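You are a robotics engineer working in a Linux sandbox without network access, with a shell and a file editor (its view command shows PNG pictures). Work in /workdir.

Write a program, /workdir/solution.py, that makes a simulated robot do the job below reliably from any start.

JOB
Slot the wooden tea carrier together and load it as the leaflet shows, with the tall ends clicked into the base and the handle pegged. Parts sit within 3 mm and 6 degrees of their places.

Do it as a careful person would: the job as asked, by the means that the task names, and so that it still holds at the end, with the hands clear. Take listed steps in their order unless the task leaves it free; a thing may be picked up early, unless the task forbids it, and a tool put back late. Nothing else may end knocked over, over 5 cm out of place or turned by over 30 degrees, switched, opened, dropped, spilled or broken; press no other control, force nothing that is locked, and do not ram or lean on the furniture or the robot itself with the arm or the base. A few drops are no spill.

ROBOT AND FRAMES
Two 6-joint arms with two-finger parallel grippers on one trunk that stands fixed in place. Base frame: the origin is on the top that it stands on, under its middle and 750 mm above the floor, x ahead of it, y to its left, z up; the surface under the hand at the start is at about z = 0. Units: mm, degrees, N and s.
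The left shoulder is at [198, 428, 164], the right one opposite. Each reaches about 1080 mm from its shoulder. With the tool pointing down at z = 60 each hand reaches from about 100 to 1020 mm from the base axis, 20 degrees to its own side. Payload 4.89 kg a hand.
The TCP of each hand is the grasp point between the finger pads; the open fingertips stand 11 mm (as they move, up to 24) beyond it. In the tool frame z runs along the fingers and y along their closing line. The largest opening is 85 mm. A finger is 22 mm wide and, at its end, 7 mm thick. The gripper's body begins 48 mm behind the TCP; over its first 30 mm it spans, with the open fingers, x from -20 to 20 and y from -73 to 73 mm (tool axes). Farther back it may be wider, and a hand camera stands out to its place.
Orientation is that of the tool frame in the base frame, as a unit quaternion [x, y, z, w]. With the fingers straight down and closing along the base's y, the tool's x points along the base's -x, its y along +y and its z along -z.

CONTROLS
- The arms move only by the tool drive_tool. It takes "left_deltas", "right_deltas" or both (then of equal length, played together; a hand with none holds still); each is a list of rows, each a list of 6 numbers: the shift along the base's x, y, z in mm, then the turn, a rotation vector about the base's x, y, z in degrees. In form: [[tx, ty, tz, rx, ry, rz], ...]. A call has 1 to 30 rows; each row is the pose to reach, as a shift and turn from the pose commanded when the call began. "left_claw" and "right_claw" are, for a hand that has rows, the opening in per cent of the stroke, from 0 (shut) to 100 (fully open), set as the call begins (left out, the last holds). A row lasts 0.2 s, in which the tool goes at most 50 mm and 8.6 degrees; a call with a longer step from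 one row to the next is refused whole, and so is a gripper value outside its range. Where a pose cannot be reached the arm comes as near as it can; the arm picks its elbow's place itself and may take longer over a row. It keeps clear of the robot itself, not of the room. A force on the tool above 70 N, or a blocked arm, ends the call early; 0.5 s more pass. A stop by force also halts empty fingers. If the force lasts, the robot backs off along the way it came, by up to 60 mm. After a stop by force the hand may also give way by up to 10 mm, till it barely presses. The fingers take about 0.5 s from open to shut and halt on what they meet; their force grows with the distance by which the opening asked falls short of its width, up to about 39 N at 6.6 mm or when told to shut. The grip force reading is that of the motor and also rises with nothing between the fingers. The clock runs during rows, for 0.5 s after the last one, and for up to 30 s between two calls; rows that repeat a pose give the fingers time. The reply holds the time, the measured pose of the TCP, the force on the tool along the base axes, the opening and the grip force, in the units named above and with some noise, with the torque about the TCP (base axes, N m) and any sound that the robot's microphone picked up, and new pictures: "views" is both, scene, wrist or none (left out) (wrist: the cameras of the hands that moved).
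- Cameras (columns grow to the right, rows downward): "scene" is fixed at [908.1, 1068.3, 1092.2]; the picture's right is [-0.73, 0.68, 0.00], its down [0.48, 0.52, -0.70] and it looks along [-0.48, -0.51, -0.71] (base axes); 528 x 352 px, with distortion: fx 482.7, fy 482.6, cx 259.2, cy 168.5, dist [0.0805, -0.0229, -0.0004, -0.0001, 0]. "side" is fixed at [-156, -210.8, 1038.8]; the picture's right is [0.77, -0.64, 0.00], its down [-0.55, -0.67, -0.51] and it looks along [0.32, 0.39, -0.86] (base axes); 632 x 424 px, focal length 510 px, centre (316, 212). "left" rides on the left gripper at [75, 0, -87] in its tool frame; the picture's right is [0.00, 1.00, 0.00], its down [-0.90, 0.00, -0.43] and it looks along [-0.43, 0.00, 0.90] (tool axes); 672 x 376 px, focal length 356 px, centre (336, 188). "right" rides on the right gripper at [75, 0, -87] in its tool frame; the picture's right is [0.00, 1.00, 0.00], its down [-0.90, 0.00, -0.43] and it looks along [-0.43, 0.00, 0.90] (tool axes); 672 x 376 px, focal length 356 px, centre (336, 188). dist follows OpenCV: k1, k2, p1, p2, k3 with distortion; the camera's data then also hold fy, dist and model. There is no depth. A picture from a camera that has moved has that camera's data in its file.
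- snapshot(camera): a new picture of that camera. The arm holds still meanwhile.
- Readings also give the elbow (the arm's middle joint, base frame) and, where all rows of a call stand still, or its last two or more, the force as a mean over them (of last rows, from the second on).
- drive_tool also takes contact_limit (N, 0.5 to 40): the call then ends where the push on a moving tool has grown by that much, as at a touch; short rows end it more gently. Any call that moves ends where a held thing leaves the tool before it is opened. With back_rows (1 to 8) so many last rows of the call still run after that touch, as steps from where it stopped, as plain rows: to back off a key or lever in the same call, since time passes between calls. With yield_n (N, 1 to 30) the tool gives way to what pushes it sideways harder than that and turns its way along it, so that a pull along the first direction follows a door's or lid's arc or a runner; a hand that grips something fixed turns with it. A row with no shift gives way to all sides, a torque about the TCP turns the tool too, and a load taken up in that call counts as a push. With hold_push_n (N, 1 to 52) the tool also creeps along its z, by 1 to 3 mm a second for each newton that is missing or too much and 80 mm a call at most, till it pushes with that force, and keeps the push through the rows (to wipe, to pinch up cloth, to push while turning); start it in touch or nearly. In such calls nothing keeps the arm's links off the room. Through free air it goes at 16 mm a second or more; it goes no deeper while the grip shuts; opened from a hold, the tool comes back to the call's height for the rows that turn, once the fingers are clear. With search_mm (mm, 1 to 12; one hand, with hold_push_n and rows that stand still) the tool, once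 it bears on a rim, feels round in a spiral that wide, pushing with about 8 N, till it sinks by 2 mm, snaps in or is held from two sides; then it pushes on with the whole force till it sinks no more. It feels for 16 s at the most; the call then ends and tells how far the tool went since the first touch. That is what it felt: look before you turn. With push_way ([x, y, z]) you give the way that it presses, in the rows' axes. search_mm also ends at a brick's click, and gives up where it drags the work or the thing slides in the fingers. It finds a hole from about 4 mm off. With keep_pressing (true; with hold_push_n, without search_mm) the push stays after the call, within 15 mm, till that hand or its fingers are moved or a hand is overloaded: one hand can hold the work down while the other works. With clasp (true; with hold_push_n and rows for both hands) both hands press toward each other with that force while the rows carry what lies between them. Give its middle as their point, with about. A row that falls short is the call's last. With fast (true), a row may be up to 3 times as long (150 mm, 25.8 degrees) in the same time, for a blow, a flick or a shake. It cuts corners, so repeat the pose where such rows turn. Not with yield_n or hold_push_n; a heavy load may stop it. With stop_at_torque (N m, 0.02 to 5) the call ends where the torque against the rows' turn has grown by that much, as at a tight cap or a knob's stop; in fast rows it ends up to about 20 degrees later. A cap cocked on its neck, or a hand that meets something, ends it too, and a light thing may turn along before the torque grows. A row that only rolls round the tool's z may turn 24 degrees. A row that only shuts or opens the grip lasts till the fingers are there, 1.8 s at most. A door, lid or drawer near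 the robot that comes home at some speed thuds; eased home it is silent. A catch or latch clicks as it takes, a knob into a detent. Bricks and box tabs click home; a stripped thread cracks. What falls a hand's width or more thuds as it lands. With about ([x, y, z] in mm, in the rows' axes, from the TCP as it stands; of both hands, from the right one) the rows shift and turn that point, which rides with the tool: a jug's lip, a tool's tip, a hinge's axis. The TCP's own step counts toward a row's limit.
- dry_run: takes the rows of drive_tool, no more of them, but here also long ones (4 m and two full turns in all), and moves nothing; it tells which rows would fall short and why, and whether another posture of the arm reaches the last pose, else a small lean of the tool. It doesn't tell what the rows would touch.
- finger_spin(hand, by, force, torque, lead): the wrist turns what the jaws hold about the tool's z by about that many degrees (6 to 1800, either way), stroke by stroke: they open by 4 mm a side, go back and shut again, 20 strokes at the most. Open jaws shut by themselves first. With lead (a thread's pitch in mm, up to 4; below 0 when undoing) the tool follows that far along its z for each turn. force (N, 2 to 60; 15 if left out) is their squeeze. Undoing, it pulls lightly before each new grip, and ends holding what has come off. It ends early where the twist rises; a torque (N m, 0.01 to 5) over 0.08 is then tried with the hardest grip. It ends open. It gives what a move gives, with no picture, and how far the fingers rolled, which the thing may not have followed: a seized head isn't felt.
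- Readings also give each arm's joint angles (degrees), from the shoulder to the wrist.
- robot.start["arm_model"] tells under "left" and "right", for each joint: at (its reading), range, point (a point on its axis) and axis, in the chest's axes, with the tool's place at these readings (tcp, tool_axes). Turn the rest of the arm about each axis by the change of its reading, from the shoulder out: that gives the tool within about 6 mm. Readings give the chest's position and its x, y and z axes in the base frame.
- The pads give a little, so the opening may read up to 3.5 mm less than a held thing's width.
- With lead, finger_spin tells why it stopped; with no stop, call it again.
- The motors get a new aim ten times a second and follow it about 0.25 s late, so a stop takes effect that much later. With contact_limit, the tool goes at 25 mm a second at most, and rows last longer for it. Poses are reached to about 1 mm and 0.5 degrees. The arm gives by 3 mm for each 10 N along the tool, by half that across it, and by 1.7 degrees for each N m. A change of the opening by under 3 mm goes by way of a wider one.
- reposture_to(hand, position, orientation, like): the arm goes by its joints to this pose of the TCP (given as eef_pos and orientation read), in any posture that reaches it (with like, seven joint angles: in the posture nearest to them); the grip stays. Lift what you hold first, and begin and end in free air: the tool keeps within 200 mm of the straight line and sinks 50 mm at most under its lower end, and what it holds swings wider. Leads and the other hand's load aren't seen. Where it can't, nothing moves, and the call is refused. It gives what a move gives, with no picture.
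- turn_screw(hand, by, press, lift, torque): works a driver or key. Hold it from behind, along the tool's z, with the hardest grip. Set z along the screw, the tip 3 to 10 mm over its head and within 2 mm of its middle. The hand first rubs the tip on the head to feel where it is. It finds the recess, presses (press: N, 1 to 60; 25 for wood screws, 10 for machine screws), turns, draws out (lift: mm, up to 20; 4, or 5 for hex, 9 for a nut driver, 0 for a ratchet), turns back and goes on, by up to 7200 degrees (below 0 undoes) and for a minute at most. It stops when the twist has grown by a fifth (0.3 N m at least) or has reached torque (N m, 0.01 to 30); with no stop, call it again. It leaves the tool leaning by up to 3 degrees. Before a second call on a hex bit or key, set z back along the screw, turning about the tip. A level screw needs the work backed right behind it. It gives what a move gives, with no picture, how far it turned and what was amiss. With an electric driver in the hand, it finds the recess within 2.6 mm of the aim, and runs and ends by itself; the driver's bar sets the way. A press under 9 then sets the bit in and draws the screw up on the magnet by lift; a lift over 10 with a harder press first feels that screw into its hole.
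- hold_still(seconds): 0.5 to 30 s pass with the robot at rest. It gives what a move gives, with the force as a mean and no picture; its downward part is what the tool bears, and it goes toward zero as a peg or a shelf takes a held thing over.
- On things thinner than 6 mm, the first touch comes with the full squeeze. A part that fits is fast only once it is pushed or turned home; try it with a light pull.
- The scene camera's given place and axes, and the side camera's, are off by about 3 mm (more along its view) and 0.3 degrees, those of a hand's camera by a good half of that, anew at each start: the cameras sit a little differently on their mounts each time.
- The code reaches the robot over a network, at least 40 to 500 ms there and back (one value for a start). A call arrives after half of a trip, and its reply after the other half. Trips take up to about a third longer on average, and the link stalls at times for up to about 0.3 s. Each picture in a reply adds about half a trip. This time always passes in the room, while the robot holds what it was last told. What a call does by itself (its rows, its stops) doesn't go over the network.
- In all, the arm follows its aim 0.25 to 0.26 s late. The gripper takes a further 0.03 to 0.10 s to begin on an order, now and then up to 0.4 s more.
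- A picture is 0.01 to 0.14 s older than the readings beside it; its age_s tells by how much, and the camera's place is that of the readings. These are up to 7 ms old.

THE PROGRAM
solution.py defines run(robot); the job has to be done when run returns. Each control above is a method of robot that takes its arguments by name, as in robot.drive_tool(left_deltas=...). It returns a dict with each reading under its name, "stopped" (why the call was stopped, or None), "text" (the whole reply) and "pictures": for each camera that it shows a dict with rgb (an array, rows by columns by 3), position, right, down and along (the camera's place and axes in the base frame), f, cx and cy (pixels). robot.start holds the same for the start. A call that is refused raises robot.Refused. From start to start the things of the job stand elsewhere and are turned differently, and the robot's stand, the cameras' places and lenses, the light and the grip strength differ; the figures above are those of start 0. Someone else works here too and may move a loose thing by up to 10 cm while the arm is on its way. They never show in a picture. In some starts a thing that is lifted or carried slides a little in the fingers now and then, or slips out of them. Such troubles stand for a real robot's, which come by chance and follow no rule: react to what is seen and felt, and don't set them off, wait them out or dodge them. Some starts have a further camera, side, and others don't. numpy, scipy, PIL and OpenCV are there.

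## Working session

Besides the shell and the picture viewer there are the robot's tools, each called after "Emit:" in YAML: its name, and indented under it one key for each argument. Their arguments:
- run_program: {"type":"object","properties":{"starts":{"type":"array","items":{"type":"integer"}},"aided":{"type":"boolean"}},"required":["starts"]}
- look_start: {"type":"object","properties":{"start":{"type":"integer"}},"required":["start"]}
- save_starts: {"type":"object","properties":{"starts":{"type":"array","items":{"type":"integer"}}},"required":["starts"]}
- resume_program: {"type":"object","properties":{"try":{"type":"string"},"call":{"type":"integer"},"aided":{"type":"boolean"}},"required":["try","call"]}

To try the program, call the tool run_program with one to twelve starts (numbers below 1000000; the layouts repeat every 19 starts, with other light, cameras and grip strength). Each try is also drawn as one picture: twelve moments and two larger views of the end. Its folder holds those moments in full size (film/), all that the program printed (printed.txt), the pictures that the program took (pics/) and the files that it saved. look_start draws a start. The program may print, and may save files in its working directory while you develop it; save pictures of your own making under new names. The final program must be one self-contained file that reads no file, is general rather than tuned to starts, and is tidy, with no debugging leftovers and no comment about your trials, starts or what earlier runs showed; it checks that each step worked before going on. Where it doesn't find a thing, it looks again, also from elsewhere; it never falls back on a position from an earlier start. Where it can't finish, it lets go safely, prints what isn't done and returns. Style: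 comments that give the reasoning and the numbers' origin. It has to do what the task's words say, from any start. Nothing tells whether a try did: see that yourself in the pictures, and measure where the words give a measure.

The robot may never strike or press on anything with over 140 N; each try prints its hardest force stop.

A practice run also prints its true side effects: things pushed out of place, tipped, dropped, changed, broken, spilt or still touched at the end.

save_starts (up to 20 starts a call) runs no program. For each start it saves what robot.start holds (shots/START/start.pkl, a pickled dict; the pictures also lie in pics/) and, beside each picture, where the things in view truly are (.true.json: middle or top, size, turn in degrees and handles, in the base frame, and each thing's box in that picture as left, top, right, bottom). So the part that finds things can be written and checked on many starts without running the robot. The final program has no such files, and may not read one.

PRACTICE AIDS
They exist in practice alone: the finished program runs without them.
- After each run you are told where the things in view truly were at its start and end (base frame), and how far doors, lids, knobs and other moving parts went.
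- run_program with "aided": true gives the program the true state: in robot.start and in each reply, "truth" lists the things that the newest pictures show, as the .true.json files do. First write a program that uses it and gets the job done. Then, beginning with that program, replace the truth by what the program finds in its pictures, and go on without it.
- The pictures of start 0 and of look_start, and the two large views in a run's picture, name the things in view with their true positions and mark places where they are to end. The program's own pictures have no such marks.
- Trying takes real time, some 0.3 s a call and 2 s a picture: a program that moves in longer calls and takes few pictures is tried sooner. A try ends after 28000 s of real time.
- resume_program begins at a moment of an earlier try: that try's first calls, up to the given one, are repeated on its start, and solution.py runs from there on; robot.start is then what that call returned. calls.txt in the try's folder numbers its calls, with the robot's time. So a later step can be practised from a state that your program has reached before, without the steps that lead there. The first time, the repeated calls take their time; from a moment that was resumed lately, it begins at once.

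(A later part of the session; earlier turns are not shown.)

```bash
cd /workdir; cat src/d_vision.py src/e_find.py
```

```text
# ---------------------------------------------------------------------------------------------
# Seeing: edge models fitted to the hand cameras' pictures
# ---------------------------------------------------------------------------------------------

LINEAR = ((np.arange(256) / 255) ** 2.2).astype(np.float32)  # grey levels as light


def edge_field(rgb):
    """Edge directions as doubled angles, so that an edge's two polarities agree. Contrast is
    relative, for shaded parts to count, and saturates well above the picture's grain."""
    levels = cv2.GaussianBlur(np.log(rgb.astype(np.float32) + 14), (0, 0), 0.8)
    gx, gy = (cv2.Sobel(levels, -1, *order, ksize=3) / 8 for order in ((1, 0), (0, 1)))
    xx, yy, xy = (np.sum(a * b, 2) for a, b in ((gx, gx), (gy, gy), (gx, gy)))
    floor = max(0.06 ** 2, 9 * np.median(xx + yy))
    return np.dstack([xx - yy, 2 * xy]) / (xx + yy + floor)[..., None]


class Sight:
    """What a hand's camera can see from a tool pose, with both arms in its way."""

    def __init__(self, arm, other, tool, q, picture):
        self.arm, self.mount, self.correction = arm, tool @ arm.lens, arm.eye
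        self.f, self.size = picture["f"], np.array(picture["rgb"].shape[1::-1])
        self.centre = np.array([picture["cx"], picture["cy"]]) - 0.5  # as an array index
        self.hands = [Thing(hand_shape(round(arm.gap)), tool),
                      Thing(hand_shape(round(other.gap)), other.tool)]
        self.links = np.concatenate(arm.link_balls(q)[0][:3] + other.link_balls(other.q)[0], 1)[0]

    @property
    def camera(self):
        return self.mount @ self.correction

    def project(self, points):
        """Array indices (column, row) of points; far outside for those behind the camera."""
        local = apply(inv(self.camera), points)
        return self.centre + self.f * local[..., :2] / np.maximum(local[..., 2:], 1e-3)

    def inside(self, pixels, border=2):
        return np.all((pixels > border) & (pixels < self.size - 1 - border), -1)

    def sees(self, points, things, own=None):
        """Which points are in the picture and not behind the robot or one of the things."""
        seen = self.inside(self.project(points), 5)
        seen[seen] = in_sight(self.camera[:3, 3], points[seen], [*self.hands, *things], self.links, own)
        return seen


class View(Sight):
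    """A hand camera's picture."""

    def __init__(self, arm, other, picture):
        super().__init__(arm, other, arm.tool, arm.q, picture)
        self.rgb = np.ascontiguousarray(picture["rgb"])
        self.light = LINEAR[self.rgb]
        self.field = edge_field(self.rgb)

    def edge_peaks(self, pixels, normals, reach):
        """Along each normal, the offsets and strengths of the four clearest colour steps."""
        offsets = np.arange(-reach - 1.5, reach + 1.6, 0.5)
        grid = pixels[:, None] + offsets[:, None] * normals[:, None]
        along = normals[:, None, ::-1] * (1, -1)
        profile = sum(cv2.remap(self.light, (grid + k * along).astype(np.float32), None,
                                cv2.INTER_CUBIC, borderMode=cv2.BORDER_REPLICATE) for k in (-1, 0, 1)) / 3
        profile = np.maximum(profile, 0)
        # A step is placed in linear light, where blur does not shift it, and weighed in grey levels.
        rise = norm(profile[:, 2:] - profile[:, :-2])
        grey = norm(np.sqrt(profile[:, 2:] + 0.002) - np.sqrt(profile[:, :-2] + 0.002))
        before, at, after = rise[:, :-2], rise[:, 1:-1], rise[:, 2:]
        strength = np.where((at >= before) & (at > after), grey[:, 1:-1], 0)
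        where = offsets[2:-2] + 0.25 * (before - after) / np.minimum(before - 2 * at + after, -1e-9)
        best = np.argsort(-strength, 1)[:, :4]
        return np.take_along_axis(where, best, 1), np.take_along_axis(strength, best, 1)


def in_sight(eye, points, things, balls, own=None):
    """Which points the eye sees past the things and the balls. The points lie on `own`."""
    seen = np.ones(len(points), bool)
    rays = points - eye
    lengths = norm(rays)
    rays = rays / lengths[:, None]

    def passing(centres):
        """How near each ray comes to each centre."""
        ahead = (centres - eye) @ rays.T
        nearest = np.clip(ahead, 0, lengths)
        return np.sqrt(np.maximum(norm(centres - eye)[:, None] ** 2 - nearest * (2 * ahead - nearest), 0))

    if len(balls):
        seen &= np.all(passing(balls[:, :3]) > balls[:, 3:], 0)
    for thing in things:
        near = seen & (passing(thing.middle[None])[0] < thing.shape.radius)
        if near.any():
            to_thing = inv(thing.pose)
            local = apply(to_thing, eye), apply(to_thing, points[near])
            grow = 1.5 if thing is not own else -4.0 if thing.shape.round else -1.0
            seen[near] = ~np.any([solid.hides(*local, grow) for solid in thing.shape.solids], 0)
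    return seen


def edges_in(view, members, things):
    """Points and tangents of the members' edges that the view shows apart from each other."""
    found = []
    for number, thing in enumerate(members):
        points, tangents, edge = thing.shape.edges_seen_from(apply(inv(thing.pose), view.camera[:3, 3]))
        # A peg's shaft is dark, and does not show against the table.
        seen = (points[:, 2] > PEG_SHAFT) | (thing.shape is not PEG or thing.pose[2, 3] > 60)
        points = apply(thing.pose, points)
        seen &= view.sees(points, {*things, *members}, thing)
        found.append(np.c_[points, tangents @ thing.pose[:3, :3].T, edge + 1000 * number][seen])
    found = np.vstack(found)
    pixels = view.project(found[:, :3])
    ahead = view.project(found[:, :3] + found[:, 3:6]) - pixels
    scale = view.f / norm(found[:, :3] - view.camera[:3, 3])
    keep = norm(ahead) > 0.25 * scale  # not seen end-on
    return found[keep, :3], found[keep, 3:6], found[keep, 6]


def picture_normals(view, points, tangents):
    pixels = view.project(points)
    return pixels, unit(view.project(points + tangents) - pixels)[..., ::-1] * (1, -1)


class Body:
    """Things that move as one in a fit. `spread` is how far they may be off: shifts and turns
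    in the axes of `frame`. Riders move along, but their edges do not count."""

    def __init__(self, members, spread=(1,) * 6, frame=None, riders=()):
        self.members, self.spread = members, np.maximum(spread, 1e-3)
        # Rebuilt from six numbers, since rounding errors in a rotation would grow from fit to fit.
        self.frame = self.prior = twist(untwist(members[0].pose if frame is None else frame))
        self.offsets = {thing: twist(untwist(inv(self.frame) @ thing.pose)) for thing in (*members, *riders)}

    def shift(self, step):
        self.place(self.frame @ twist(step))

    def place(self, frame):
        self.frame = frame
        for thing, offset in self.offsets.items():
            thing.pose = frame @ offset


def levelled(group):
    """The body of the carrier or of a rack, set flat on the table. In a fit it may rise by
    about 1 mm, as the arms' readings are off by that much from place to place."""
    loose = [thing for thing in group if thing.shape.round or thing.shape is BAR]
    body = Body([thing for thing in group if thing not in loose], [4, 4, 1, 0.1, 0.1, 2], riders=loose)
    body.prior = pose(*body.frame[:2, 3], 0, yaw_of(body.frame))
    body.place(body.prior)
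    return body


class Mount:
    """Views whose cameras move as one in a fit, by about so many mm and degrees."""

    def __init__(self, views, shift=2.0, turn=0.35):  # what mounts and readings are off by
        self.views, self.spread = views, np.repeat([shift, turn], 3)
        self.frame = self.prior = np.eye(4)

    def shift(self, step):
        self.frame = self.frame @ twist(step)
        for view in self.views:
            view.correction = view.correction @ twist(step)


def mounts_for(views, arm):
    """Lets each view shift by itself, so that it tells only how things stand to each other. The
    views of `arm` stay nearly as they are: they tie the things to that arm's readings."""
    return [Mount([view], 0.2, 0.05) if view.arm is arm else Mount([view]) for view in views]


def fit(views, bodies, things, mounts=(), doubt=(2.0, 1.0, 0.5)):
    """Moves the bodies and the mounts until the bodies' edges lie on those in the views. `doubt`
    is how many pixels the edges may be off, round by round."""
    movers = [*bodies, *mounts]
    spread = np.concatenate([mover.spread for mover in movers])
    for blur in doubt:
        sightings = []
        for body, view in itertools.product(bodies, views):
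            points, tangents, edges = edges_in(view, body.members, things)
            if len(points):
                pixels, normals = picture_normals(view, points, tangents)
                offsets, strengths = view.edge_peaks(pixels, normals, np.ceil(2.5 * blur + 0.5))
                sightings.append((body, view, apply(inv(body.frame), points), normals,
                                  np.sum(pixels * normals, 1)[:, None] + offsets,
                                  strengths ** 2 / (strengths ** 2 + 0.04 ** 2) * (strengths + 0.1),
                                  crowded(pixels, normals, edges)))
        for _ in range(6):
            off = np.concatenate([untwist(inv(mover.prior) @ mover.frame) for mover in movers])
            normal, right = np.diag(spread ** -2.0), -off / spread ** 2
            for body, view, local, normals, peaks, strengths, crowd in sightings:
                to_camera = inv(view.camera) @ body.frame
                seen = apply(to_camera, local)
                pixels = view.centre + view.f * seen[:, :2] / seen[:, 2:]
                misses = peaks - np.sum(pixels * normals, 1)[:, None]
                likely = strengths * np.exp(-0.5 * (misses / blur) ** 2)
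                miss = np.take_along_axis(misses, likely.argmax(1)[:, None], 1)[:, 0]
                weight = likely.max(1) / (likely.max(1) + 0.05) * np.where(crowd, 0.15, 1) / (0.3 + blur) ** 2
                slope = view.f / seen[:, 2:] * np.c_[normals, -np.sum(normals * seen[:, :2], 1) / seen[:, 2]]
                in_body = slope @ to_camera[:3, :3]
                rows = np.zeros((len(miss), len(movers), 6))
                rows[:, movers.index(body)] = np.c_[in_body, np.radians(np.cross(local, in_body))]
                for mount in mounts:
                    if view in mount.views:
                        rows[:, movers.index(mount)] = -np.c_[slope, np.radians(np.cross(seen, slope))]
                rows = rows.reshape(len(miss), -1)
                normal += rows.T * weight @ rows
                right += rows.T @ (weight * miss)
            for mover, step in zip(movers, np.linalg.solve(normal, right).reshape(-1, 6)):
                mover.shift(step)


def crowded(pixels, normals, edges):
    """Which edge points have another edge running beside them, too near to tell the two apart."""
    first, second = cKDTree(pixels).query_pairs(7, output_type="ndarray").T
    beside = ((edges[first] != edges[second]) & (np.abs(np.sum(normals[first] * normals[second], 1)) > 0.95)
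              & (np.abs(np.sum((pixels[first] - pixels[second]) * normals[first], 1)) < 2.2)
              & (np.abs(np.sum((pixels[first] - pixels[second]) * normals[first], 1)) > 0.5))
    return np.isin(np.arange(len(pixels)), np.r_[first[beside], second[beside]])


def agreement(view, points, tangents, changes, blur=0.0):
    """How well the picture's edges run along the given ones after each of the pose changes:
    the sum over the points, from -1 to 1 each, and the number of points in the picture."""
    field = cv2.GaussianBlur(view.field, (0, 0), blur) if blur else view.field
    sums, counts = np.zeros((2, len(changes)))
    to_camera = (inv(view.camera) @ changes).astype(np.float32)
    points, tangents = np.c_[points, np.ones(len(points))].T.astype(np.float32), tangents.T.astype(np.float32)
    for start in range(0, len(changes), 2000):
        part = np.s_[start:start + 2000]
        p, t = to_camera[part, :3] @ points, to_camera[part, :3, :3] @ tangents
        depth = np.maximum(p[:, 2], 1e-3)
        u, v = p[:, 0] / depth, p[:, 1] / depth
        du, dv = t[:, 0] - u * t[:, 2], t[:, 1] - v * t[:, 2]
        u, v = (np.float32(c) + np.float32(view.f) * w for c, w in zip(view.centre, (u, v)))
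        found = cv2.remap(field, u, v, cv2.INTER_LINEAR)
        sums[part] = np.sum((found[..., 0] * (dv * dv - du * du) - found[..., 1] * 2 * du * dv)
                            / (du * du + dv * dv + 1e-6), 1)
        counts[part] = np.sum((u > 0) & (u < view.size[0] - 1) & (v > 0) & (v < view.size[1] - 1), 1)
    return sums, counts


def grid_of(ranges, steps):
    """Pose changes on a grid: six half-ranges and steps, for shifts and turns."""
    axes = [np.arange(-(r // s), r // s + 0.5) * s if r else [0.0] for r, s in zip(ranges, steps)]
    grid = np.stack(np.meshgrid(*axes, indexing="ij"), -1).reshape(-1, 6)
    changes = np.tile(np.eye(4), (len(grid), 1, 1))
    changes[:, :3, :3] = Rotation.from_rotvec(grid[:, 3:], degrees=True).as_matrix()
    changes[:, :3, 3] = grid[:, :3]
    return changes


def scan(views, body, things, ranges, pixels=1.5):
    """Puts the body at the pose on a grid where its edges agree best, so that a fit does not
    settle on a neighbouring edge."""
    middle = body.members[0].middle
    step = pixels * min(norm(view.camera[:3, 3] - middle) / view.f for view in views)
    lever = max(norm(t.middle - body.frame[:3, 3]) + 0.7 * t.shape.radius for t in body.members)
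    changes = grid_of(ranges, [step] * 3 + [np.degrees(step / lever)] * 3)
    frames = body.frame @ changes
    total = np.zeros((2, len(frames)))
    for view in views:
        points, tangents, _ = edges_in(view, body.members, things)
        if len(points):
            few = np.s_[::1 + len(points) // 160]
            total += agreement(view, points[few], tangents[few], frames @ inv(body.frame), pixels / 2)
    # Long edges agree as well after a shift along them, so of near equals the nearer one wins.
    scores = total[0] / (total[1] + 10) - 0.03 * norm(changes[:, :3, 3]) / max(*ranges[:3], 1)
    body.place(frames[scores.argmax()])
    body.prior = body.frame


def support(views, members, things):
    """The mean agreement of the members' edges with the views where they now stand; it tends
    to 0 where few of them are in sight."""
    total = np.zeros(2)
    for view in views:
        points, tangents, _ = edges_in(view, members, things)
        if len(points):
            total += np.ravel(agreement(view, points, tangents, np.eye(4)[None]))
    return total[0] / (total[1] + 8)


# ---------------------------------------------------------------------------------------------
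# Finding things anywhere on the table
# ---------------------------------------------------------------------------------------------

TABLE = (-100.0, 740.0), (-640.0, 920.0)  # x and y of the part that is searched
# Edges agree by 0.5 to 0.9 where a thing is, by 0.3 if it is far and dim, and by 0.45 at the
# most where another thing mimics it from afar.
DOUBTFUL, PRESENT, SURE = 0.25, 0.38, 0.55

# Colours as ranges of log(red / blue) and log(red / green), wide enough for the cameras' casts.
TINTS = {CUP: ((-0.2, 0.6), (-0.2, 0.2)), CREAMER: ((-0.25, 0.9), (-0.2, 0.4)),
         POT: ((-2, -0.15), (-1, 0)), LID: ((-2, -0.3), (-1, -0.1)),
         PEG: ((0.3, 1.6), (0.1, 0.7)), RAIL: ((0.3, 2), (0.42, 2))}


def ring_points(radius, z):
    return [(radius * np.cos(a), radius * np.sin(a), z) for a in np.arange(12) * np.pi / 6]


SKINS = {CUP: ring_points(26, 68), CREAMER: ring_points(21, 74), POT: ring_points(25, 58),
         LID: ring_points(18, 8), PEG: ring_points(2, 40), RAIL: beads((-100, 0, 41), (100, 0, 41), 20)}


def right_colour(views, thing, things):
    """Whether a thing has its colour in most of the views that show it."""
    if thing.shape not in TINTS:
        return True
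    points, tints = apply(thing.pose, SKINS[thing.shape]), []
    for view in views:
        seen = view.sees(points, [other for other in things if other is not thing])
        columns, rows = np.round(view.project(points[seen])).astype(int).T
        levels = np.log(view.rgb[rows, columns] + 14.0)
        tints += list(levels[:, :1] - levels[:, [2, 1]])
    low, high = np.transpose(TINTS[thing.shape])
    return len(tints) > 0 and np.mean(np.all((tints > low) & (tints < high), 1)) > 0.4


class Chart:
    """The views redrawn on the table's grid as if all in them lay at one height. What truly
    lies at that height falls on the same cells in all of them."""

    def __init__(self, views, things, height, region, cell=2.0):
        self.cell = cell
        self.xs, self.ys = (np.arange(low, high, cell) for low, high in region)
        points = np.stack(np.meshgrid(self.xs, self.ys, [height]), -1)[:, :, 0]
        self.edges = np.zeros(points.shape[:2], np.complex64)
        self.count = np.zeros(points.shape[:2], np.float32)
        self.warmth = np.zeros(points.shape[:2], np.float32)  # red above blue, as of bare wood
        for view in views:
            coarse = points[2::5, 2::5]
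            seen = view.sees(coarse.reshape(-1, 3), things).reshape(coarse.shape[:2])
            seen = cv2.resize(seen.astype(np.float32), points.shape[1::-1]) > 0.7
            if seen.any():
                box = ndimage.find_objects(seen.astype(int))[0]
                rgb = cv2.remap(view.rgb, view.project(points[box]).astype(np.float32), None,
                                cv2.INTER_LINEAR, borderMode=cv2.BORDER_REPLICATE)
                self.edges[box] += seen[box] * (edge_field(rgb) @ (1, 1j))
                self.warmth[box] += seen[box] * (rgb[..., 0].astype(float) - rgb[..., 2])
                self.count[box] += seen[box]

    def agreement(self, points, tangents):
        """For a pattern of edges put down at each cell: the summed agreement, and the count."""
        cells = np.round(points[:, :2] / self.cell).astype(int)
        reach = np.abs(cells).max()
        kernel = np.zeros((2 * reach + 1, 2 * reach + 1), np.complex64)
        kernel[cells[:, 1] + reach, cells[:, 0] + reach] = -(tangents[:, :2] @ (1, 1j)) ** 2

        def spread(values, weights):
            return cv2.filter2D(np.ascontiguousarray(values), -1, np.ascontiguousarray(weights),
                                borderType=cv2.BORDER_CONSTANT)

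        return np.array([spread(self.edges.real, kernel.real) + spread(self.edges.imag, kernel.imag),
                         spread(self.count, np.abs(kernel))])

    def peaks(self, scores, least, yaws=0):
        """Poses on the table where the scores are highest for 12 mm around, the best first."""
        tops = (scores == ndimage.maximum_filter(scores, int(24 / self.cell))) & (scores > least)
        rows, columns = np.argwhere(tops)[np.argsort(-scores[tops])[:80]].T
        yaws = np.broadcast_to(yaws, scores.shape)[rows, columns]
        return [pose(x, y, 0, yaw) for x, y, yaw in zip(self.xs[columns], self.ys[rows], yaws)]


class Kit:
    """Things that stand together, as (shape, pose in the first one's frame); the heights of
    their clearest edges, and the turn after which they look the same."""

    def __init__(self, members, heights, period=0, number=1):
        self.members, self.heights, self.period, self.number = members, heights, period, number
        self.shape = members[0][0]

    def at(self, frame):
        group = [Thing(shape, frame @ offset) for shape, offset in self.members]
        for thing in group:
            thing.group = group
        return group

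    def pattern(self, height):
        """Points and tangents of the level top edges at one height."""
        rows = [np.c_[apply(offset, shape.samples[:, :3]), shape.samples[:, 3:6] @ offset[:3, :3].T]
                [np.maximum(shape.samples[:, 8], shape.samples[:, 11]) > 0.9] for shape, offset in self.members]
        rows = np.vstack(rows)
        rows = rows[np.abs(rows[:, 2] - height) < 1.5]
        return rows[:, :3], rows[:, 3:]


HERE = np.eye(4)
KITS = [Kit([(BASE, HERE)], [18], 180),
        Kit([(END_RACK, HERE)] + [(TALL_END if abs(y) > 20 else CROSS, pose(0, y, RACK_FLOOR))
                                  for y in (-60, -20, 20, 60)], [18, 57], 180),
        Kit([(RAIL_RACK, HERE)] + [(CENTRE if y < 0 else RAIL, pose(0, y, RACK_FLOOR))
                                   for y in (-40, 0, 40)], [18, 47], 360),
        Kit([(BAR, pose(z=BAR_REST))], [38], 180), Kit([(BAR_RACK, HERE)], [24], 180),
        Kit([(CUP, HERE)], [68], number=4), Kit([(POT, HERE)], [58]), Kit([(LID, HERE)], [10, 26]),
        Kit([(CREAMER, HERE)], [74]), Kit([(PEG, HERE)], [], number=2)]
LYING = pose(z=7, pitch=90) @ pose(z=-36)  # a peg on its side, about the middle of its head


def edge_guesses(views, things, kit, region):
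    """A list, in a list, of the poses at which a kit's top edges agree best with the charts."""
    layers = [(Chart(views, things, height, region, 3.5 if kit.period else 2.0), *kit.pattern(height))
              for height in kit.heights]
    chart = layers[0][0]
    best, best_yaw = np.full(chart.count.shape, -1.0), np.zeros(chart.count.shape)
    for yaw in np.arange(0, min(kit.period, 180) or 1, 3.0):
        turn = pose(yaw=yaw)
        total, count = sum(layer.agreement(apply(turn, points), apply(turn, tangents))
                           for layer, points, tangents in layers)
        scores = total / (count + 0.5 * sum(len(points) for _, points, _ in layers))
        best_yaw[scores > best] = yaw
        best = np.maximum(best, scores)
    return [chart.peaks(best, 0.1, best_yaw)]


def peg_guesses(views, things, region):
    """Lists of poses of a standing and of a lying peg, where a spot of its head's size is warmer
    than its surroundings. It is too small to be told by its edges alone."""
    guesses = []
    for height, posture in ((40, HERE), (7, LYING)):
        chart = Chart(views, things, height, region)
        spot, around = (cv2.GaussianBlur(chart.warmth, (0, 0), width / chart.cell)
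                        / (cv2.GaussianBlur(chart.count, (0, 0), width / chart.cell) + 0.2) for width in (4, 14))
        guesses.append([at @ posture for at in chart.peaks((spot - around) * (chart.count > 0), 6)])
    return guesses


def around(thing, reach):
    """The region of the table within reach of a thing."""
    return tuple((middle - reach, middle + reach) for middle in thing.middle[:2])


def overlaps(thing, others):
    """Whether a thing would stand inside one of the others."""
    low, high = thing.shape.low, thing.shape.high
    core = [(low + high) / 2 + (high - low) * np.array(share) for share in itertools.product(
        (-0.3, 0, 0.3), (-0.3, 0, 0.3), (-0.4, 0, 0.3))]
    return gaps_to(others, np.c_[apply(thing.pose, core), np.ones(len(core))][None])[0] < 0


def fit_on_table(views, group, things, reach, swing):
    """Fits things that stand or lie on the table as one, within `reach` mm and `swing` degrees
    of their poses, and returns how well their edges then agree."""
    first = group[0]
    frame = pose(*apply(first.pose, (0, 0, 36 if first.shape is PEG else 0))[:2])
    body = Body(group, [4, 4, 0, 0, 0, swing and 10], frame)
    scan(views, body, things, [reach, reach, 0, 0, 0, swing])
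    fit(views, [body], things)
    return support(views, group, things)


def sightings(views, things, kit, region=TABLE):
    """(agreement, things) for the places among the known things where a kit seems to stand,
    the likeliest first."""
    found = []
    for guesses in edge_guesses(views, things, kit, region) if kit.heights else peg_guesses(views, things, region):
        free = (guess for guess in guesses if not overlaps(kit.at(guess)[0], things))
        for guess in itertools.islice(free, kit.number + (1 if kit.period else 3)):
            swing = 180 if kit.shape is CREAMER or tilt_of(guess) > 45 else 3 if kit.period else 0
            for turn in (0, 180) if kit.period == 360 else (0,):
                group = kit.at(guess @ pose(yaw=turn))
                score = fit_on_table(views, group, things, 5, swing)
                if all(right_colour(views, thing, things + group) for thing in group):
                    found.append((score, group))
    return sorted(found, key=lambda sighting: -sighting[0])


def find_leaflet(views):
    """The leaflet, as the place of a white border with something darker outside; or None."""
    def border(inset):
        up = np.array([0.5, 0, 0.866])
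        corners = [up * v + Y * u for u, v in ((inset - 210, 300), (inset - 210, inset),
                                               (210 - inset, inset), (210 - inset, 300))]
        return np.vstack([np.linspace(start, end, 11) for start, end in zip(corners, corners[1:])])

    frames = pose(520, 140) @ grid_of([140, 600, 0, 0, 0, 12], [8, 12, 1, 1, 1, 3])
    total = np.zeros((2, len(frames)))
    for view in views:
        white = view.rgb.min(2) / np.float32(255)
        for part in np.array_split(np.arange(len(frames)), 8):
            inner, outer = (view.project(border(inset) @ frames[part, :3, :3].transpose(0, 2, 1)
                                         + frames[part, None, :3, 3]).astype(np.float32) for inset in (10, -10))
            seen = view.inside(inner) & view.inside(outer)
            step = cv2.remap(white, inner, None, cv2.INTER_LINEAR) - cv2.remap(white, outer, None, cv2.INTER_LINEAR)
            total[:, part] += np.sum(step * seen, 1), np.sum(seen, 1)
    leaflet = Thing(LEAFLET, frames[np.argmax(total[0] / (total[1] + 20))])
    return leaflet if fit_on_table(views, [leaflet], [], 14, 3) > PRESENT else None


def find_in_hand(views, body, things):
    """Puts a held thing, whose body has the tool's frame, where it shows best. Between the pads
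    it can only slide and turn in their plane; a small slide is likelier than a large one."""
    start, swing, tried = body.frame, body.spread[4], []
    for ranges, pixels in (([8, 0, 8, 0, 1.5 * swing, 0], 2.5), ([24, 0, 18, 0, 12 * swing, 0], 4.5)):
        body.place(start)
        scan(views, body, things, ranges, pixels)
        scan(views, body, things, [2, 0, 2, 0, swing / 2, 0], 1.2)
        tried.append((support(views, body.members, things) - 0.1 * len(tried), body.frame))
        if tried[0][0] > SURE:
            break
    body.place(max(tried, key=lambda option: option[0])[1])
    body.prior = body.frame
```

```bash
cd /workdir; cat src/f_eyes.py src/g_plan.py
```

```text
# ---------------------------------------------------------------------------------------------
# Looking about
# ---------------------------------------------------------------------------------------------

CAMERA_TILT = 25.5  # of a hand camera's view against the fingers
SURVEY_HEIGHT = 520.0  # 1.5 mm a pixel, so that a peg's head is 10 pixels wide


class Eyes:
    """Takes the cameras where they can see, and keeps the things' poses up to date."""

    def __init__(self, rig):
        self.rig, self.robot = rig, rig.robot
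        self.spots = np.array([(x, y, 30.0) for x in range(-90, 671, 40) for y in range(-590, 811, 40)])

    def look(self, arm):
        picture = self.rig.listen(self.robot.snapshot(camera=arm.name))["pictures"][arm.name]
        arm.tool = moved(camera_pose(picture) @ inv(arm.lens), arm.level * Z)  # the newest reading
        if arm.held:
            arm.held.pose = arm.tool @ arm.grip
        return View(arm, self.rig.other(arm), picture)

    def vantages(self, arm, points, distances, downs, heading, subject, runs):
        """Yields (cost, arm, tool pose) from which the arm's camera sees the points, the best first.

        The camera stands at one of the distances, looks down at one of the angles, and as nearly
        along one of the headings as it can. `runs` are what the other arm has to do meanwhile.
        """
        rig, other, middle = self.rig, self.rig.other(arm), points.mean(0)
        tools, costs = [], []
        for yaw, (i, down), (j, distance) in itertools.product(
                range(0, 360, 15), enumerate(downs), enumerate(distances)):
            # The fingers hang into the picture, so the subject goes 8 degrees below its middle.
            tool = tool_at(0, 0, 0, yaw, 98 - down - CAMERA_TILT)
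            eye = middle - distance * pose(yaw=yaw, pitch=down)[:3, 0]
            tools.append(moved(tool, eye - (tool @ arm.lens)[:3, 3]))
            askew = min((abs(wrap(yaw - wanted)) for wanted in heading), default=0)
            costs.append(6 * i + 4 * j + (askew * np.cos(np.radians(down)) / 10) ** 2)
        angles = arm.solve(tools)
        costs = np.array(costs) + 0.04 * norm(angles - arm.q) + (60 if arm.held else 0)
        picture = self.robot.start["pictures"][arm.name]
        things = [thing for thing in rig.things if thing not in subject]
        partner = None if other.held else rig.post(other)  # an empty arm can be sent away
        clear, found = runs and rig.clear_of(other, runs), []
        for k in np.argsort(costs)[:np.isfinite(costs).sum()]:
            while found and found[0][0] <= costs[k]:
                cost, best = heapq.heappop(found)
                yield cost, arm, tools[best]
            if rig.slack(arm, angles[k], partner=partner)[0] < 3:
                continue
            sight = Sight(arm, other, tools[k], angles[k], picture)
            if not other.held:
                sight.hands.pop()
            hidden = 1 - sight.sees(points, things).mean()
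            if hidden < 0.7 and (not runs or clear(angles[k])):
                heapq.heappush(found, (costs[k] + 100 * hidden, k))
        yield from ((cost, arm, tools[k]) for cost, k in sorted(found))

    def view_of(self, arms, points, distances, downs, heading=(), subject=(), runs=()):
        """A picture of the points by whichever of the arms sees them best, in a list that is
        empty if none can."""
        options = [self.vantages(arm, points, distances, downs, heading, subject, runs) for arm in arms]
        for _, arm, tool in itertools.islice(heapq.merge(*options, key=lambda option: option[0]), 6):
            try:
                self.rig.travel(arm, tool, alone=bool(self.rig.other(arm).held))
            except NoWay:
                continue
            return [self.look(arm)]
        return []

    def next_survey_view(self, earlier, region=TABLE):
        """Takes the picture that adds the most to the earlier ones of a region of the table."""
        rig, options = self.rig, []
        low, high = np.transpose(region)
        spots = self.spots[np.all((self.spots[:, :2] > low) & (self.spots[:, :2] < high), 1)]
        wanted = np.ones(len(spots))
        for view in earlier:
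            near = np.minimum(600 / norm(spots - view.camera[:3, 3]), 1) ** 4
            wanted *= 1 - 0.7 * near * view.sees(spots, KEEP_OUT)
        # A shoulder that turns outward sweeps low over the table, where the tall ends may stand.
        wary = not any(thing.shape is TALL_END for thing in rig.things)
        for arm in rig.arms:
            tools = []
            for x, y, yaw, down in itertools.product(range(50, 501, 150), range(-550, 751, 130),
                                                     range(0, 360, 30), (90, 70)):
                tool = tool_at(0, 0, 0, yaw, 98 - down - CAMERA_TILT)
                tools.append(moved(tool, (x, y, SURVEY_HEIGHT) - (tool @ arm.lens)[:3, 3]))
            angles = arm.solve(tools)
            picture = self.robot.start["pictures"][arm.name]
            sight = Sight(arm, rig.other(arm), arm.tool, arm.q, picture)
            for tool, q in zip(tools, angles):
                if q[0] > (-45 if wary else -120):
                    sight.mount = tool @ arm.lens
                    worth = wanted * np.minimum(600 / norm(spots - sight.mount[:3, 3]), 1) ** 4
                    worth *= sight.inside(sight.project(spots), 15) / (1 + norm(q - arm.q) / 1000)
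                    worth *= min([1] + [0.2 + norm(view.mount[:3, 3] - sight.mount[:3, 3]) / 300
                                        for view in earlier])
                    options.append((worth.sum(), worth, arm, tool, q))
        options.sort(key=lambda option: -option[0])
        tried = []
        for most, worth, arm, tool, q in options[:400]:
            if tried and 0.8 * most < max(option[0] for option in tried):
                break
            if rig.slack(arm, q)[0] > 0:
                sight = Sight(arm, rig.other(arm), tool, q, self.robot.start["pictures"][arm.name])
                tried.append((worth[sight.sees(spots, KEEP_OUT)].sum(), arm, tool))
        for _, arm, tool in sorted(tried, key=lambda option: -option[0])[:8]:
            try:
                rig.travel(arm, tool, alone=True)
            except NoWay:
                continue
            return self.look(arm)
        raise Trouble("no hand can get a further view of the table")

    def calibrate(self, base):
        """Measures how each camera sits on its mount, and each arm's height error.

        The base is the gauge: it must come out the same from above and from two sides, and flat
        on the table.
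        """
        rig = self.rig
        corners = apply(base.pose, [(x, y, BASE_TOP) for x in (-134, 0, 134) for y in (-98, 0, 98)])
        for arm in rig.arms:
            toward = np.degrees(np.arctan2(*(base.middle - arm.hub)[1::-1]))
            views = []
            for downs, turn in (((85, 75), 0), ((52, 62, 72), -65), ((52, 62, 72), 65)):
                views += self.view_of([arm], corners, (320, 370, 430), downs, [toward + turn], [base])
            if not views:
                raise Trouble(f"the {arm.name} hand can get no view of the base")
            body = Body([base], [5, 5, 3, 0.3, 0.3, 2])
            scan(views[:1], body, rig.things, [9, 9, 0, 0, 0, 3])
            fit(views, [body], rig.things, [Mount(views)], (4, 2, 1, 0.5, 0.5))
            if support(views, [base], rig.things) < PRESENT:
                raise Trouble("the base is not where it was seen")
            arm.eye, arm.level = views[0].correction, -base.pose[2, 3]
            arm.tool, arm.aim = moved(arm.tool, arm.level * Z), moved(arm.aim, arm.level * Z)
            base.pose = pose(*base.pose[:2, 3], 0, yaw_of(base.pose))

    def survey(self):
        """Finds all that is on the table, large things first so that they mask the small."""
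        rig = self.rig
        for arm in rig.arms:
            rig.line(arm, moved(arm.tool, (420 - arm.tool[2, 3]) * Z))
        rig.guesses = [Thing(Shape("leaflet's side", [block(400, 800, -700, 900, 0, 280)]), HERE)]
        views, leaflet = [], None
        while len(views) < 7 or leaflet is None:
            if len(views) == 14:
                raise Trouble("the leaflet is nowhere to be seen")
            views.append(self.next_survey_view(views))
            leaflet = find_leaflet(views) if len(views) >= 7 else None
        rig.things, rig.guesses = [leaflet], []
        for kit in KITS[:2]:
            self.find(kit, views)
        self.calibrate(rig.things[1])
        for view in views:
            view.mount, view.correction = moved(view.mount, view.arm.level * Z), view.arm.eye
        for kit in KITS[2:]:
            bar = [thing for thing in rig.things if thing.shape is BAR]
            self.find(kit, views, around(bar[0], 150) if kit.shape is BAR_RACK else TABLE)
        centre = [thing for thing in rig.things if thing.shape is CENTRE]
        scan(views, Body(centre), rig.things, [20, 0, 0, 0, 0, 0], 0.7)  # its slot is 40 mm too long

    def find(self, kit, views, region=TABLE, tries=8):
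        """Adds the things of a kit that are not yet known. Doubtful ones get a closer look, and
        while one is missing the region is viewed from further places."""
        rig, doubted = self.rig, []
        for _ in range(tries):
            for score, group in sightings(views, KEEP_OUT + rig.things, kit, region) if views else ():
                if score < DOUBTFUL or overlaps(group[0], rig.things + doubted):
                    continue
                if score > SURE or self.closer_look(group):
                    rig.things += group
                    if sum(thing.shape is kit.shape for thing in rig.things) >= kit.number:
                        return group
                else:
                    doubted.append(group[0])
            views.append(self.next_survey_view(views, region))
        raise Trouble(f"a {kit.shape.name} is nowhere to be seen")

    def find_again(self, group):
        """Finds things that were moved or dropped: near where they were, else anywhere."""
        rig, first = self.rig, group[0]
        kit = next(kit for kit in KITS if kit.shape is first.shape)
        if len(group) > 1:
            kit = Kit([(thing.shape, inv(first.pose) @ thing.pose) for thing in group], kit.heights, 360)
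        known = rig.things
        rig.things, rig.guesses = [thing for thing in known if thing not in group], group
        try:
            views = []
            try:
                found = self.find(kit, views, around(first, 130 + first.shape.radius), 4)
            except Trouble:
                found = self.find(kit, views)
            for thing, twin in zip(group, found):
                thing.pose = twin.pose
        finally:
            rig.things, rig.guesses = known, []

    def close_view(self, group, downs, heading=()):
        """A list with a picture of the things' tops by whichever hand sees them best."""
        points = np.vstack([apply(thing.pose, thing.shape.box[1::2]) for thing in group])
        distances = (300, 350, 420) if group[0].shape.round else (400, 460)
        return self.view_of(self.rig.arms, points, distances, downs, heading, group)

    def closer_look(self, group):
        things = self.rig.things
        self.rig.things = things + group
        try:
            views = self.close_view(group, (70, 85, 55))
        finally:
            self.rig.things = things
        return bool(views) and self.confirm(group, views)

    def locate(self, arm, group):
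        """Fits things to a picture from where the hand is, else to one from a better place.
        Returns whether the hands have stayed where they were."""
        if self.confirm(group, [self.look(arm)]):
            return True
        if not self.closer_look(group):
            raise Missing(group)
        return False

    def confirm(self, group, views, reach=9.0):
        """Fits things that stand on the table as one, near where they are believed to be.
        Returns whether they are there; if not, the belief stays."""
        things, before = self.rig.things, [thing.pose for thing in group]
        first = group[0]
        swing = 180 if first.shape is CREAMER else 12 if tilt_of(first.pose) > 45 else 0 if first.shape.round else 3
        if (fit_on_table(views, group, things, reach, swing) > PRESENT
                and right_colour(views, first, things)):
            return True
        for thing, old in zip(group, before):
            thing.pose = old
        return False


# ---------------------------------------------------------------------------------------------
# Choosing a hand and a grip for a move from the table to a place
# ---------------------------------------------------------------------------------------------

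LEAN_COSTS = {0: 0, 15: 6, 30: 14, 45: 24, 60: 36}


class Grip:
    """The tool's pose in a thing's frame, the width between the pads there, and the openings
    to come and to go with. The cheaper grips are preferred."""

    def __init__(self, cost, tool, width, come, go):
        self.cost, self.tool, self.width, self.come, self.go = cost, tool, width, come, go


def leans(most):
    """(cost, lean) up to the given one, either way."""
    return [(cost, side * lean) for lean, cost in LEAN_COSTS.items() if lean <= most
            for side in ((1, -1) if lean else (1,))]


def pinch(x, y, yaw, lean, floor, top, width):
    """The tool pose that has the pads' lowest corner at the height `floor`, and the part of
    the 22 mm pads that is below `top` centred on (x, y)."""
    side, rise = np.sign(lean) or 1, (top - floor) / 2
    sine, cosine = np.sin(np.radians(abs(lean))), np.cos(np.radians(lean))
    # Where the pads' section at half that height begins and ends, from the corner toward the wrist.
    ends = (max(-rise * cosine / (sine + 1e-9), (rise * sine - 22) / cosine), rise * sine / cosine)
    tool = tool_at(0, 0, 0, 0, lean)
    corner = apply(tool, (11 * side, 0, fingertip(width)))
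    return pose(x, y, 0, yaw) @ moved(tool, (side * np.mean(ends), 0, floor) - corner)


def grips_for(thing):
    """The grips on a thing as it stands."""
    shape = thing.shape

    def on_board(floor, places):
        return [Grip(cost + abs(x) / 4, pinch(x, 0, yaw, lean, floor, floor + 30, 8), 8, 24, 16)
                for x in places for yaw in (0, 180) for cost, lean in leans(30)]

    def on_wall(radius, top, width):
        """One finger inside. Its flat pad bridges the wall's curve, which adds 2.7 mm."""
        return [Grip(cost + extra, pinch(0, radius - width / 2, yaw, lean, top - depth, top, width),
                     width, 22, 13)
                for extra, depth in ((0, 18), (3, 13)) for yaw in (0, 180) for cost, lean in leans(15)]

    def round_rim(extra, top, width, yaws):
        return [Grip(extra + cost + abs(wrap(yaw, 180)) / 3, pinch(0, 0, yaw, lean, top - 21, top, width),
                     width, width + 18, width + 9) for yaw in yaws for cost, lean in leans(60)]

    if shape is TALL_END:  # the pads bear above and below the window
        return on_board(94, [0])
    if shape is CROSS:     # the tips stay 8 mm above the rack
        return on_board(21, [0, -37, 37])
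    if shape in (CENTRE, RAIL):
        return on_board(18, [0, -12, 12] + ([-76, 76] if shape is RAIL else []))
    if shape is BAR:       # by the 31 mm that stay outside the tall end, or by the middle
        floor = -2 if thing.pose[2, 3] > 5 else 2  # on its rack, or on the table
        return [Grip(cost, pinch(x, 0, yaw, lean, floor, 14, 18), 18, 34, 28)
                for x in (-137, 0) for yaw in (0, 180) for cost, lean in leans(30)]
    if shape is PEG and tilt_of(thing.pose) > 45:  # leaning one way now, and the other way later
        return [Grip(abs(lean - 45), inv(LYING) @ pinch(4, 0, yaw, lean * (1 if yaw else -1), 1.5, 15, 15),
                     15, 32, 24) for yaw in (0, 180) for lean in (45, 35, 55)]
    if shape is PEG:       # off the pads' middle, which else would rub on the tall end
        return [Grip(cost, pinch(x, 0, 0, lean, 27, 50, 15), 15, 32, 24)
                for x in (-3, 3) for cost, lean in leans(60)]
    if shape is CUP:       # fingers round a cup would meet the tall end or the bar
        return on_wall(27.5, 68, 5.9) + round_rim(10, 68, 55, [0])
    if shape is POT:
        return on_wall(27, 58, 6.2) + round_rim(10, 58, 54, [0])
    if shape is CREAMER:   # beside the spout
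        return round_rim(0, 74, 43, [yaw + turn for yaw in (0, 180) for turn in (0, -22, 22, -44, 44)])
    return [Grip(cost, pinch(0, 0, 0, lean, 12.5, 27, 15), 15, 36, 24) for cost, lean in leans(60)]


def touches():
    """Shut fingers on a tall end's top, as grips; some stand aside for a peg's head."""
    return [Grip(cost, pinch(0, y, yaw, lean, 134, 135, 0), 0, 0, 0) for yaw in (0, 90, 180, 270)
            for y, most in ((0, 30), (5, 0)) for cost, lean in leans(most)]


def same_looking(shape):
    """The turns after which a thing is as it was."""
    if shape is CREAMER:
        return [np.eye(4)]
    return [pose(yaw=yaw) for yaw in range(0, 360, 15 if shape.round else 180)]


class Place:
    """A part's pose on its host and the poses on its way there, in the host's frame. It may be
    let go `drop` mm above."""

    def __init__(self, host, at, way, cost=0, drop=0):
        self.host, self.at, self.way, self.cost, self.drop = host, at, way, cost, drop

    @property
    def pose(self):
        return self.host.pose @ self.at


def lifted(tool, gap, load=None):
    """The tool pose straight above from which hand and load pass over everything."""
    points = apply(tool, hand_balls(round(gap))[:, :3])
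    if load:
        points = np.vstack([points, apply(tool @ load[1], load[0].balls[:, :3])])
    return moved(tool, max(OVER_ALL + 5 - points[:, 2].min(), 5) * Z)


class Plan:
    """Who takes a thing how, and to which place. The turns are from same_looking."""

    def __init__(self, arm, thing, grip, turn_in=HERE, place=None, turn_out=HERE):
        self.arm, self.thing, self.grip = arm, thing, grip
        self.turn_in, self.place, self.turn_out = turn_in, place, turn_out

    @property
    def grasp(self):
        return self.thing.pose @ self.turn_in @ self.grip.tool

    @property
    def goal(self):
        return self.place.pose @ self.turn_out

    @property
    def hold(self):
        """The thing's pose in the tool frame: as measured once it is held."""
        return self.arm.grip if self.arm.held else inv(self.grip.tool)

    def way(self):
        """The thing's poses from the start of its way to the place."""
        return [self.place.host.pose @ T @ self.turn_out for T in (*self.place.way, self.place.at)]

    def tools(self):
        return [T @ inv(self.hold) for T in self.way()]

    def taking(self, things):
        """The runs down to the thing and up with it."""
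        thing, grip = self.thing, self.grip
        tool, load = self.grasp, (thing.shape, inv(grip.tool))
        under = [thing] + [other for other in things if other.shape in (END_RACK, RAIL_RACK, BAR_RACK)
                           and norm(other.middle - thing.middle) < 100 and not thing.shape.round]
        return [Run([lifted(tool, grip.come), tool], grip.come, gripped=[thing], margin=1.5),
                Run([tool, lifted(tool, grip.width, load)], grip.width, load, [thing], under, margin=1)]

    def putting(self):
        """The runs into the place and away from it."""
        *way, end = self.tools()
        end, load = moved(end, self.place.drop * Z), (self.thing.shape, self.hold)
        return [Run([lifted(way[0], self.grip.width, load), *way, end], self.grip.width, load,
                    [self.thing], self.place.host.group, margin=1.5),
                Run([end, lifted(end, self.grip.go)], self.grip.go, gripped=[self.thing], margin=1.5)]


class Planner:
    """Finds the cheapest plans, away from the tool poses at which an arm has had trouble."""

    def __init__(self, rig):
        self.rig, self.shunned = rig, []

    def cheapest(self, plans, runs_of, extras, bound):
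        """(cost, plan) of the best of plans that share arm, thing and grip; (inf, None) if none
        is below the bound. Short joint moves are preferred, and room to spare."""
        def tightness(slack):
            return np.where(slack < rig.least_slack(arm), np.inf, 2.5 * np.maximum(8 - slack, 0))

        rig, arm, best = self.rig, plans[0].arm, (np.inf, None)
        post, runs = rig.post(rig.other(arm)), [runs_of(plan) for plan in plans]
        ends = [first.poses[-1] for first, _ in runs]
        angles = arm.solve(ends)
        costs = extras + 0.02 * norm(angles - arm.q) + 0.03 * np.maximum(np.abs(angles[:, 5]) - 120, 0)
        for tool in (tool for who, tool in self.shunned if who is arm):
            costs += [np.interp(norm(delta(tool, end)), (0, 25, 100, 150), (60, 20, 10, 0)) for end in ends]
        # The pose in which the two runs meet tells the least that each plan can cost.
        least, live = np.full(len(plans), np.inf), costs < bound
        if live.any():
            slack = np.min([rig.slack(arm, angles[live], run, post) for run in runs[0]], 0)
            least[live] = costs[live] + tightness(slack)
        for k in np.argsort(least):
            if least[k] >= min(bound, best[0] - 3):
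                break
            cost = costs[k] + tightness(rig.room_for(arm, runs[k], post))
            if cost < min(bound, best[0]) and any(True for _ in rig.rests_for(arm, runs[k])):
                best = cost, plans[k]
        return best

    def best_put(self, arm, thing, grip, places, bound=np.inf):
        plans = [Plan(arm, thing, grip, HERE, place, turn) for place in places
                 for turn in same_looking(thing.shape)]
        return self.cheapest(plans, Plan.putting, np.array([plan.place.cost for plan in plans]), bound)

    def choose(self, things, places):
        """The cheapest plan that takes one of the things to one of the places, or None."""
        least, best = np.inf, None
        options = [(grip, thing) for thing in things for grip in grips_for(thing)]
        for grip, thing in sorted(options, key=lambda option: option[0].cost):
            for arm in self.rig.arms:
                plans = [Plan(arm, thing, grip, turn) for turn in same_looking(thing.shape)]
                cost, plan = self.cheapest(plans, lambda p: p.taking(self.rig.things), grip.cost, least)
                more, put = self.best_put(arm, thing, grip, places, least - cost) if plan else (0, None)
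                if put:
                    plan.place, plan.turn_out = put.place, put.turn_out
                    least, best = cost + more, plan
        return best

    def in_place(self, thing, host, at, grips):
        """A plan to grasp a thing where it stands and take it to a pose on its host, or None."""
        place, least, best = Place(host, at, [inv(host.pose) @ thing.pose]), np.inf, None
        for grip, arm in itertools.product(sorted(grips, key=lambda grip: grip.cost), self.rig.arms):
            cost, plan = self.best_put(arm, thing, grip, [place], least - grip.cost)
            if plan:
                plan.turn_in = plan.turn_out
                least, best = cost + grip.cost, plan
        return best

    def slots(self, thing):
        """The free places for a board or the bar on its rack."""
        if thing.shape is BAR:
            return [Place(rack, pose(z=BAR_REST), [pose(z=BAR_REST + 20)])
                    for rack in self.rig.things if rack.shape is BAR_RACK]
        return [Place(rack, at, [moved(at, 26 * Z), moved(at, 18 * Z)])
                for kit in KITS for shape, at in kit.members[1:] if shape is thing.shape
                for rack in self.rig.things if rack.shape is kit.shape
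                if all(abs((inv(rack.pose) @ other.pose)[1, 3] - at[1, 3]) > 10 for other in rack.group[1:])]

    def spots(self, thing, count=8):
        """Places on the open table, well within both arms' reach, where a thing can be set down."""
        shape, others = thing.shape, [other for other in self.rig.things + KEEP_OUT if other is not thing]
        grid = np.array([(x, y, 0) for x in range(120, 581, 20) for y in range(-500, 601, 20)], float)
        near, far = np.sort([norm(grid[:, :2] - arm.hub[:2]) for arm in self.rig.arms], 0)
        reach = 0.2 * np.maximum(280 - near, 0) + 0.05 * np.maximum(far - 850, 0) + 0.01 * norm(grid - thing.middle)
        width = shape.high[1]
        spine = beads((width - shape.high[0], 0, 15), (shape.high[0] - width, 0, 15), 30)
        places, drop = [], 4 if shape is BAR else 0  # the fingers may reach below the bar
        for yaw in range(0, 360, 45) if len(same_looking(shape)) < 3 else [0]:
            balls = np.insert(grid[:, None] + apply(pose(yaw=yaw), spine), 3, width, 2)
            room = gaps_to(others, balls, 80)
            costs = np.where(room < 12, np.inf, 0.3 * np.maximum(70 - room, 0) + reach)
            for _ in range(count):
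                k = costs.argmin()
                if np.isfinite(costs[k]):
                    at = pose(*grid[k], yaw)
                    places.append(Place(GROUND, at, [moved(at, 20 * Z)], costs[k], drop))
                    costs[norm(grid - grid[k]) < 110] = np.inf
        return places

    def relay(self, thing, places):
        """A plan to a spot on the table from which another grip or hand can take a thing on."""
        spots, start = self.spots(thing), thing.pose
        for _ in range(4):
            plan = self.choose([thing], spots) if spots else None
            if plan is None:
                return None
            thing.pose = plan.goal
            onward = self.choose([thing], places)
            thing.pose = start
            if onward:
                return plan
            spots.remove(plan.place)
        return None
```

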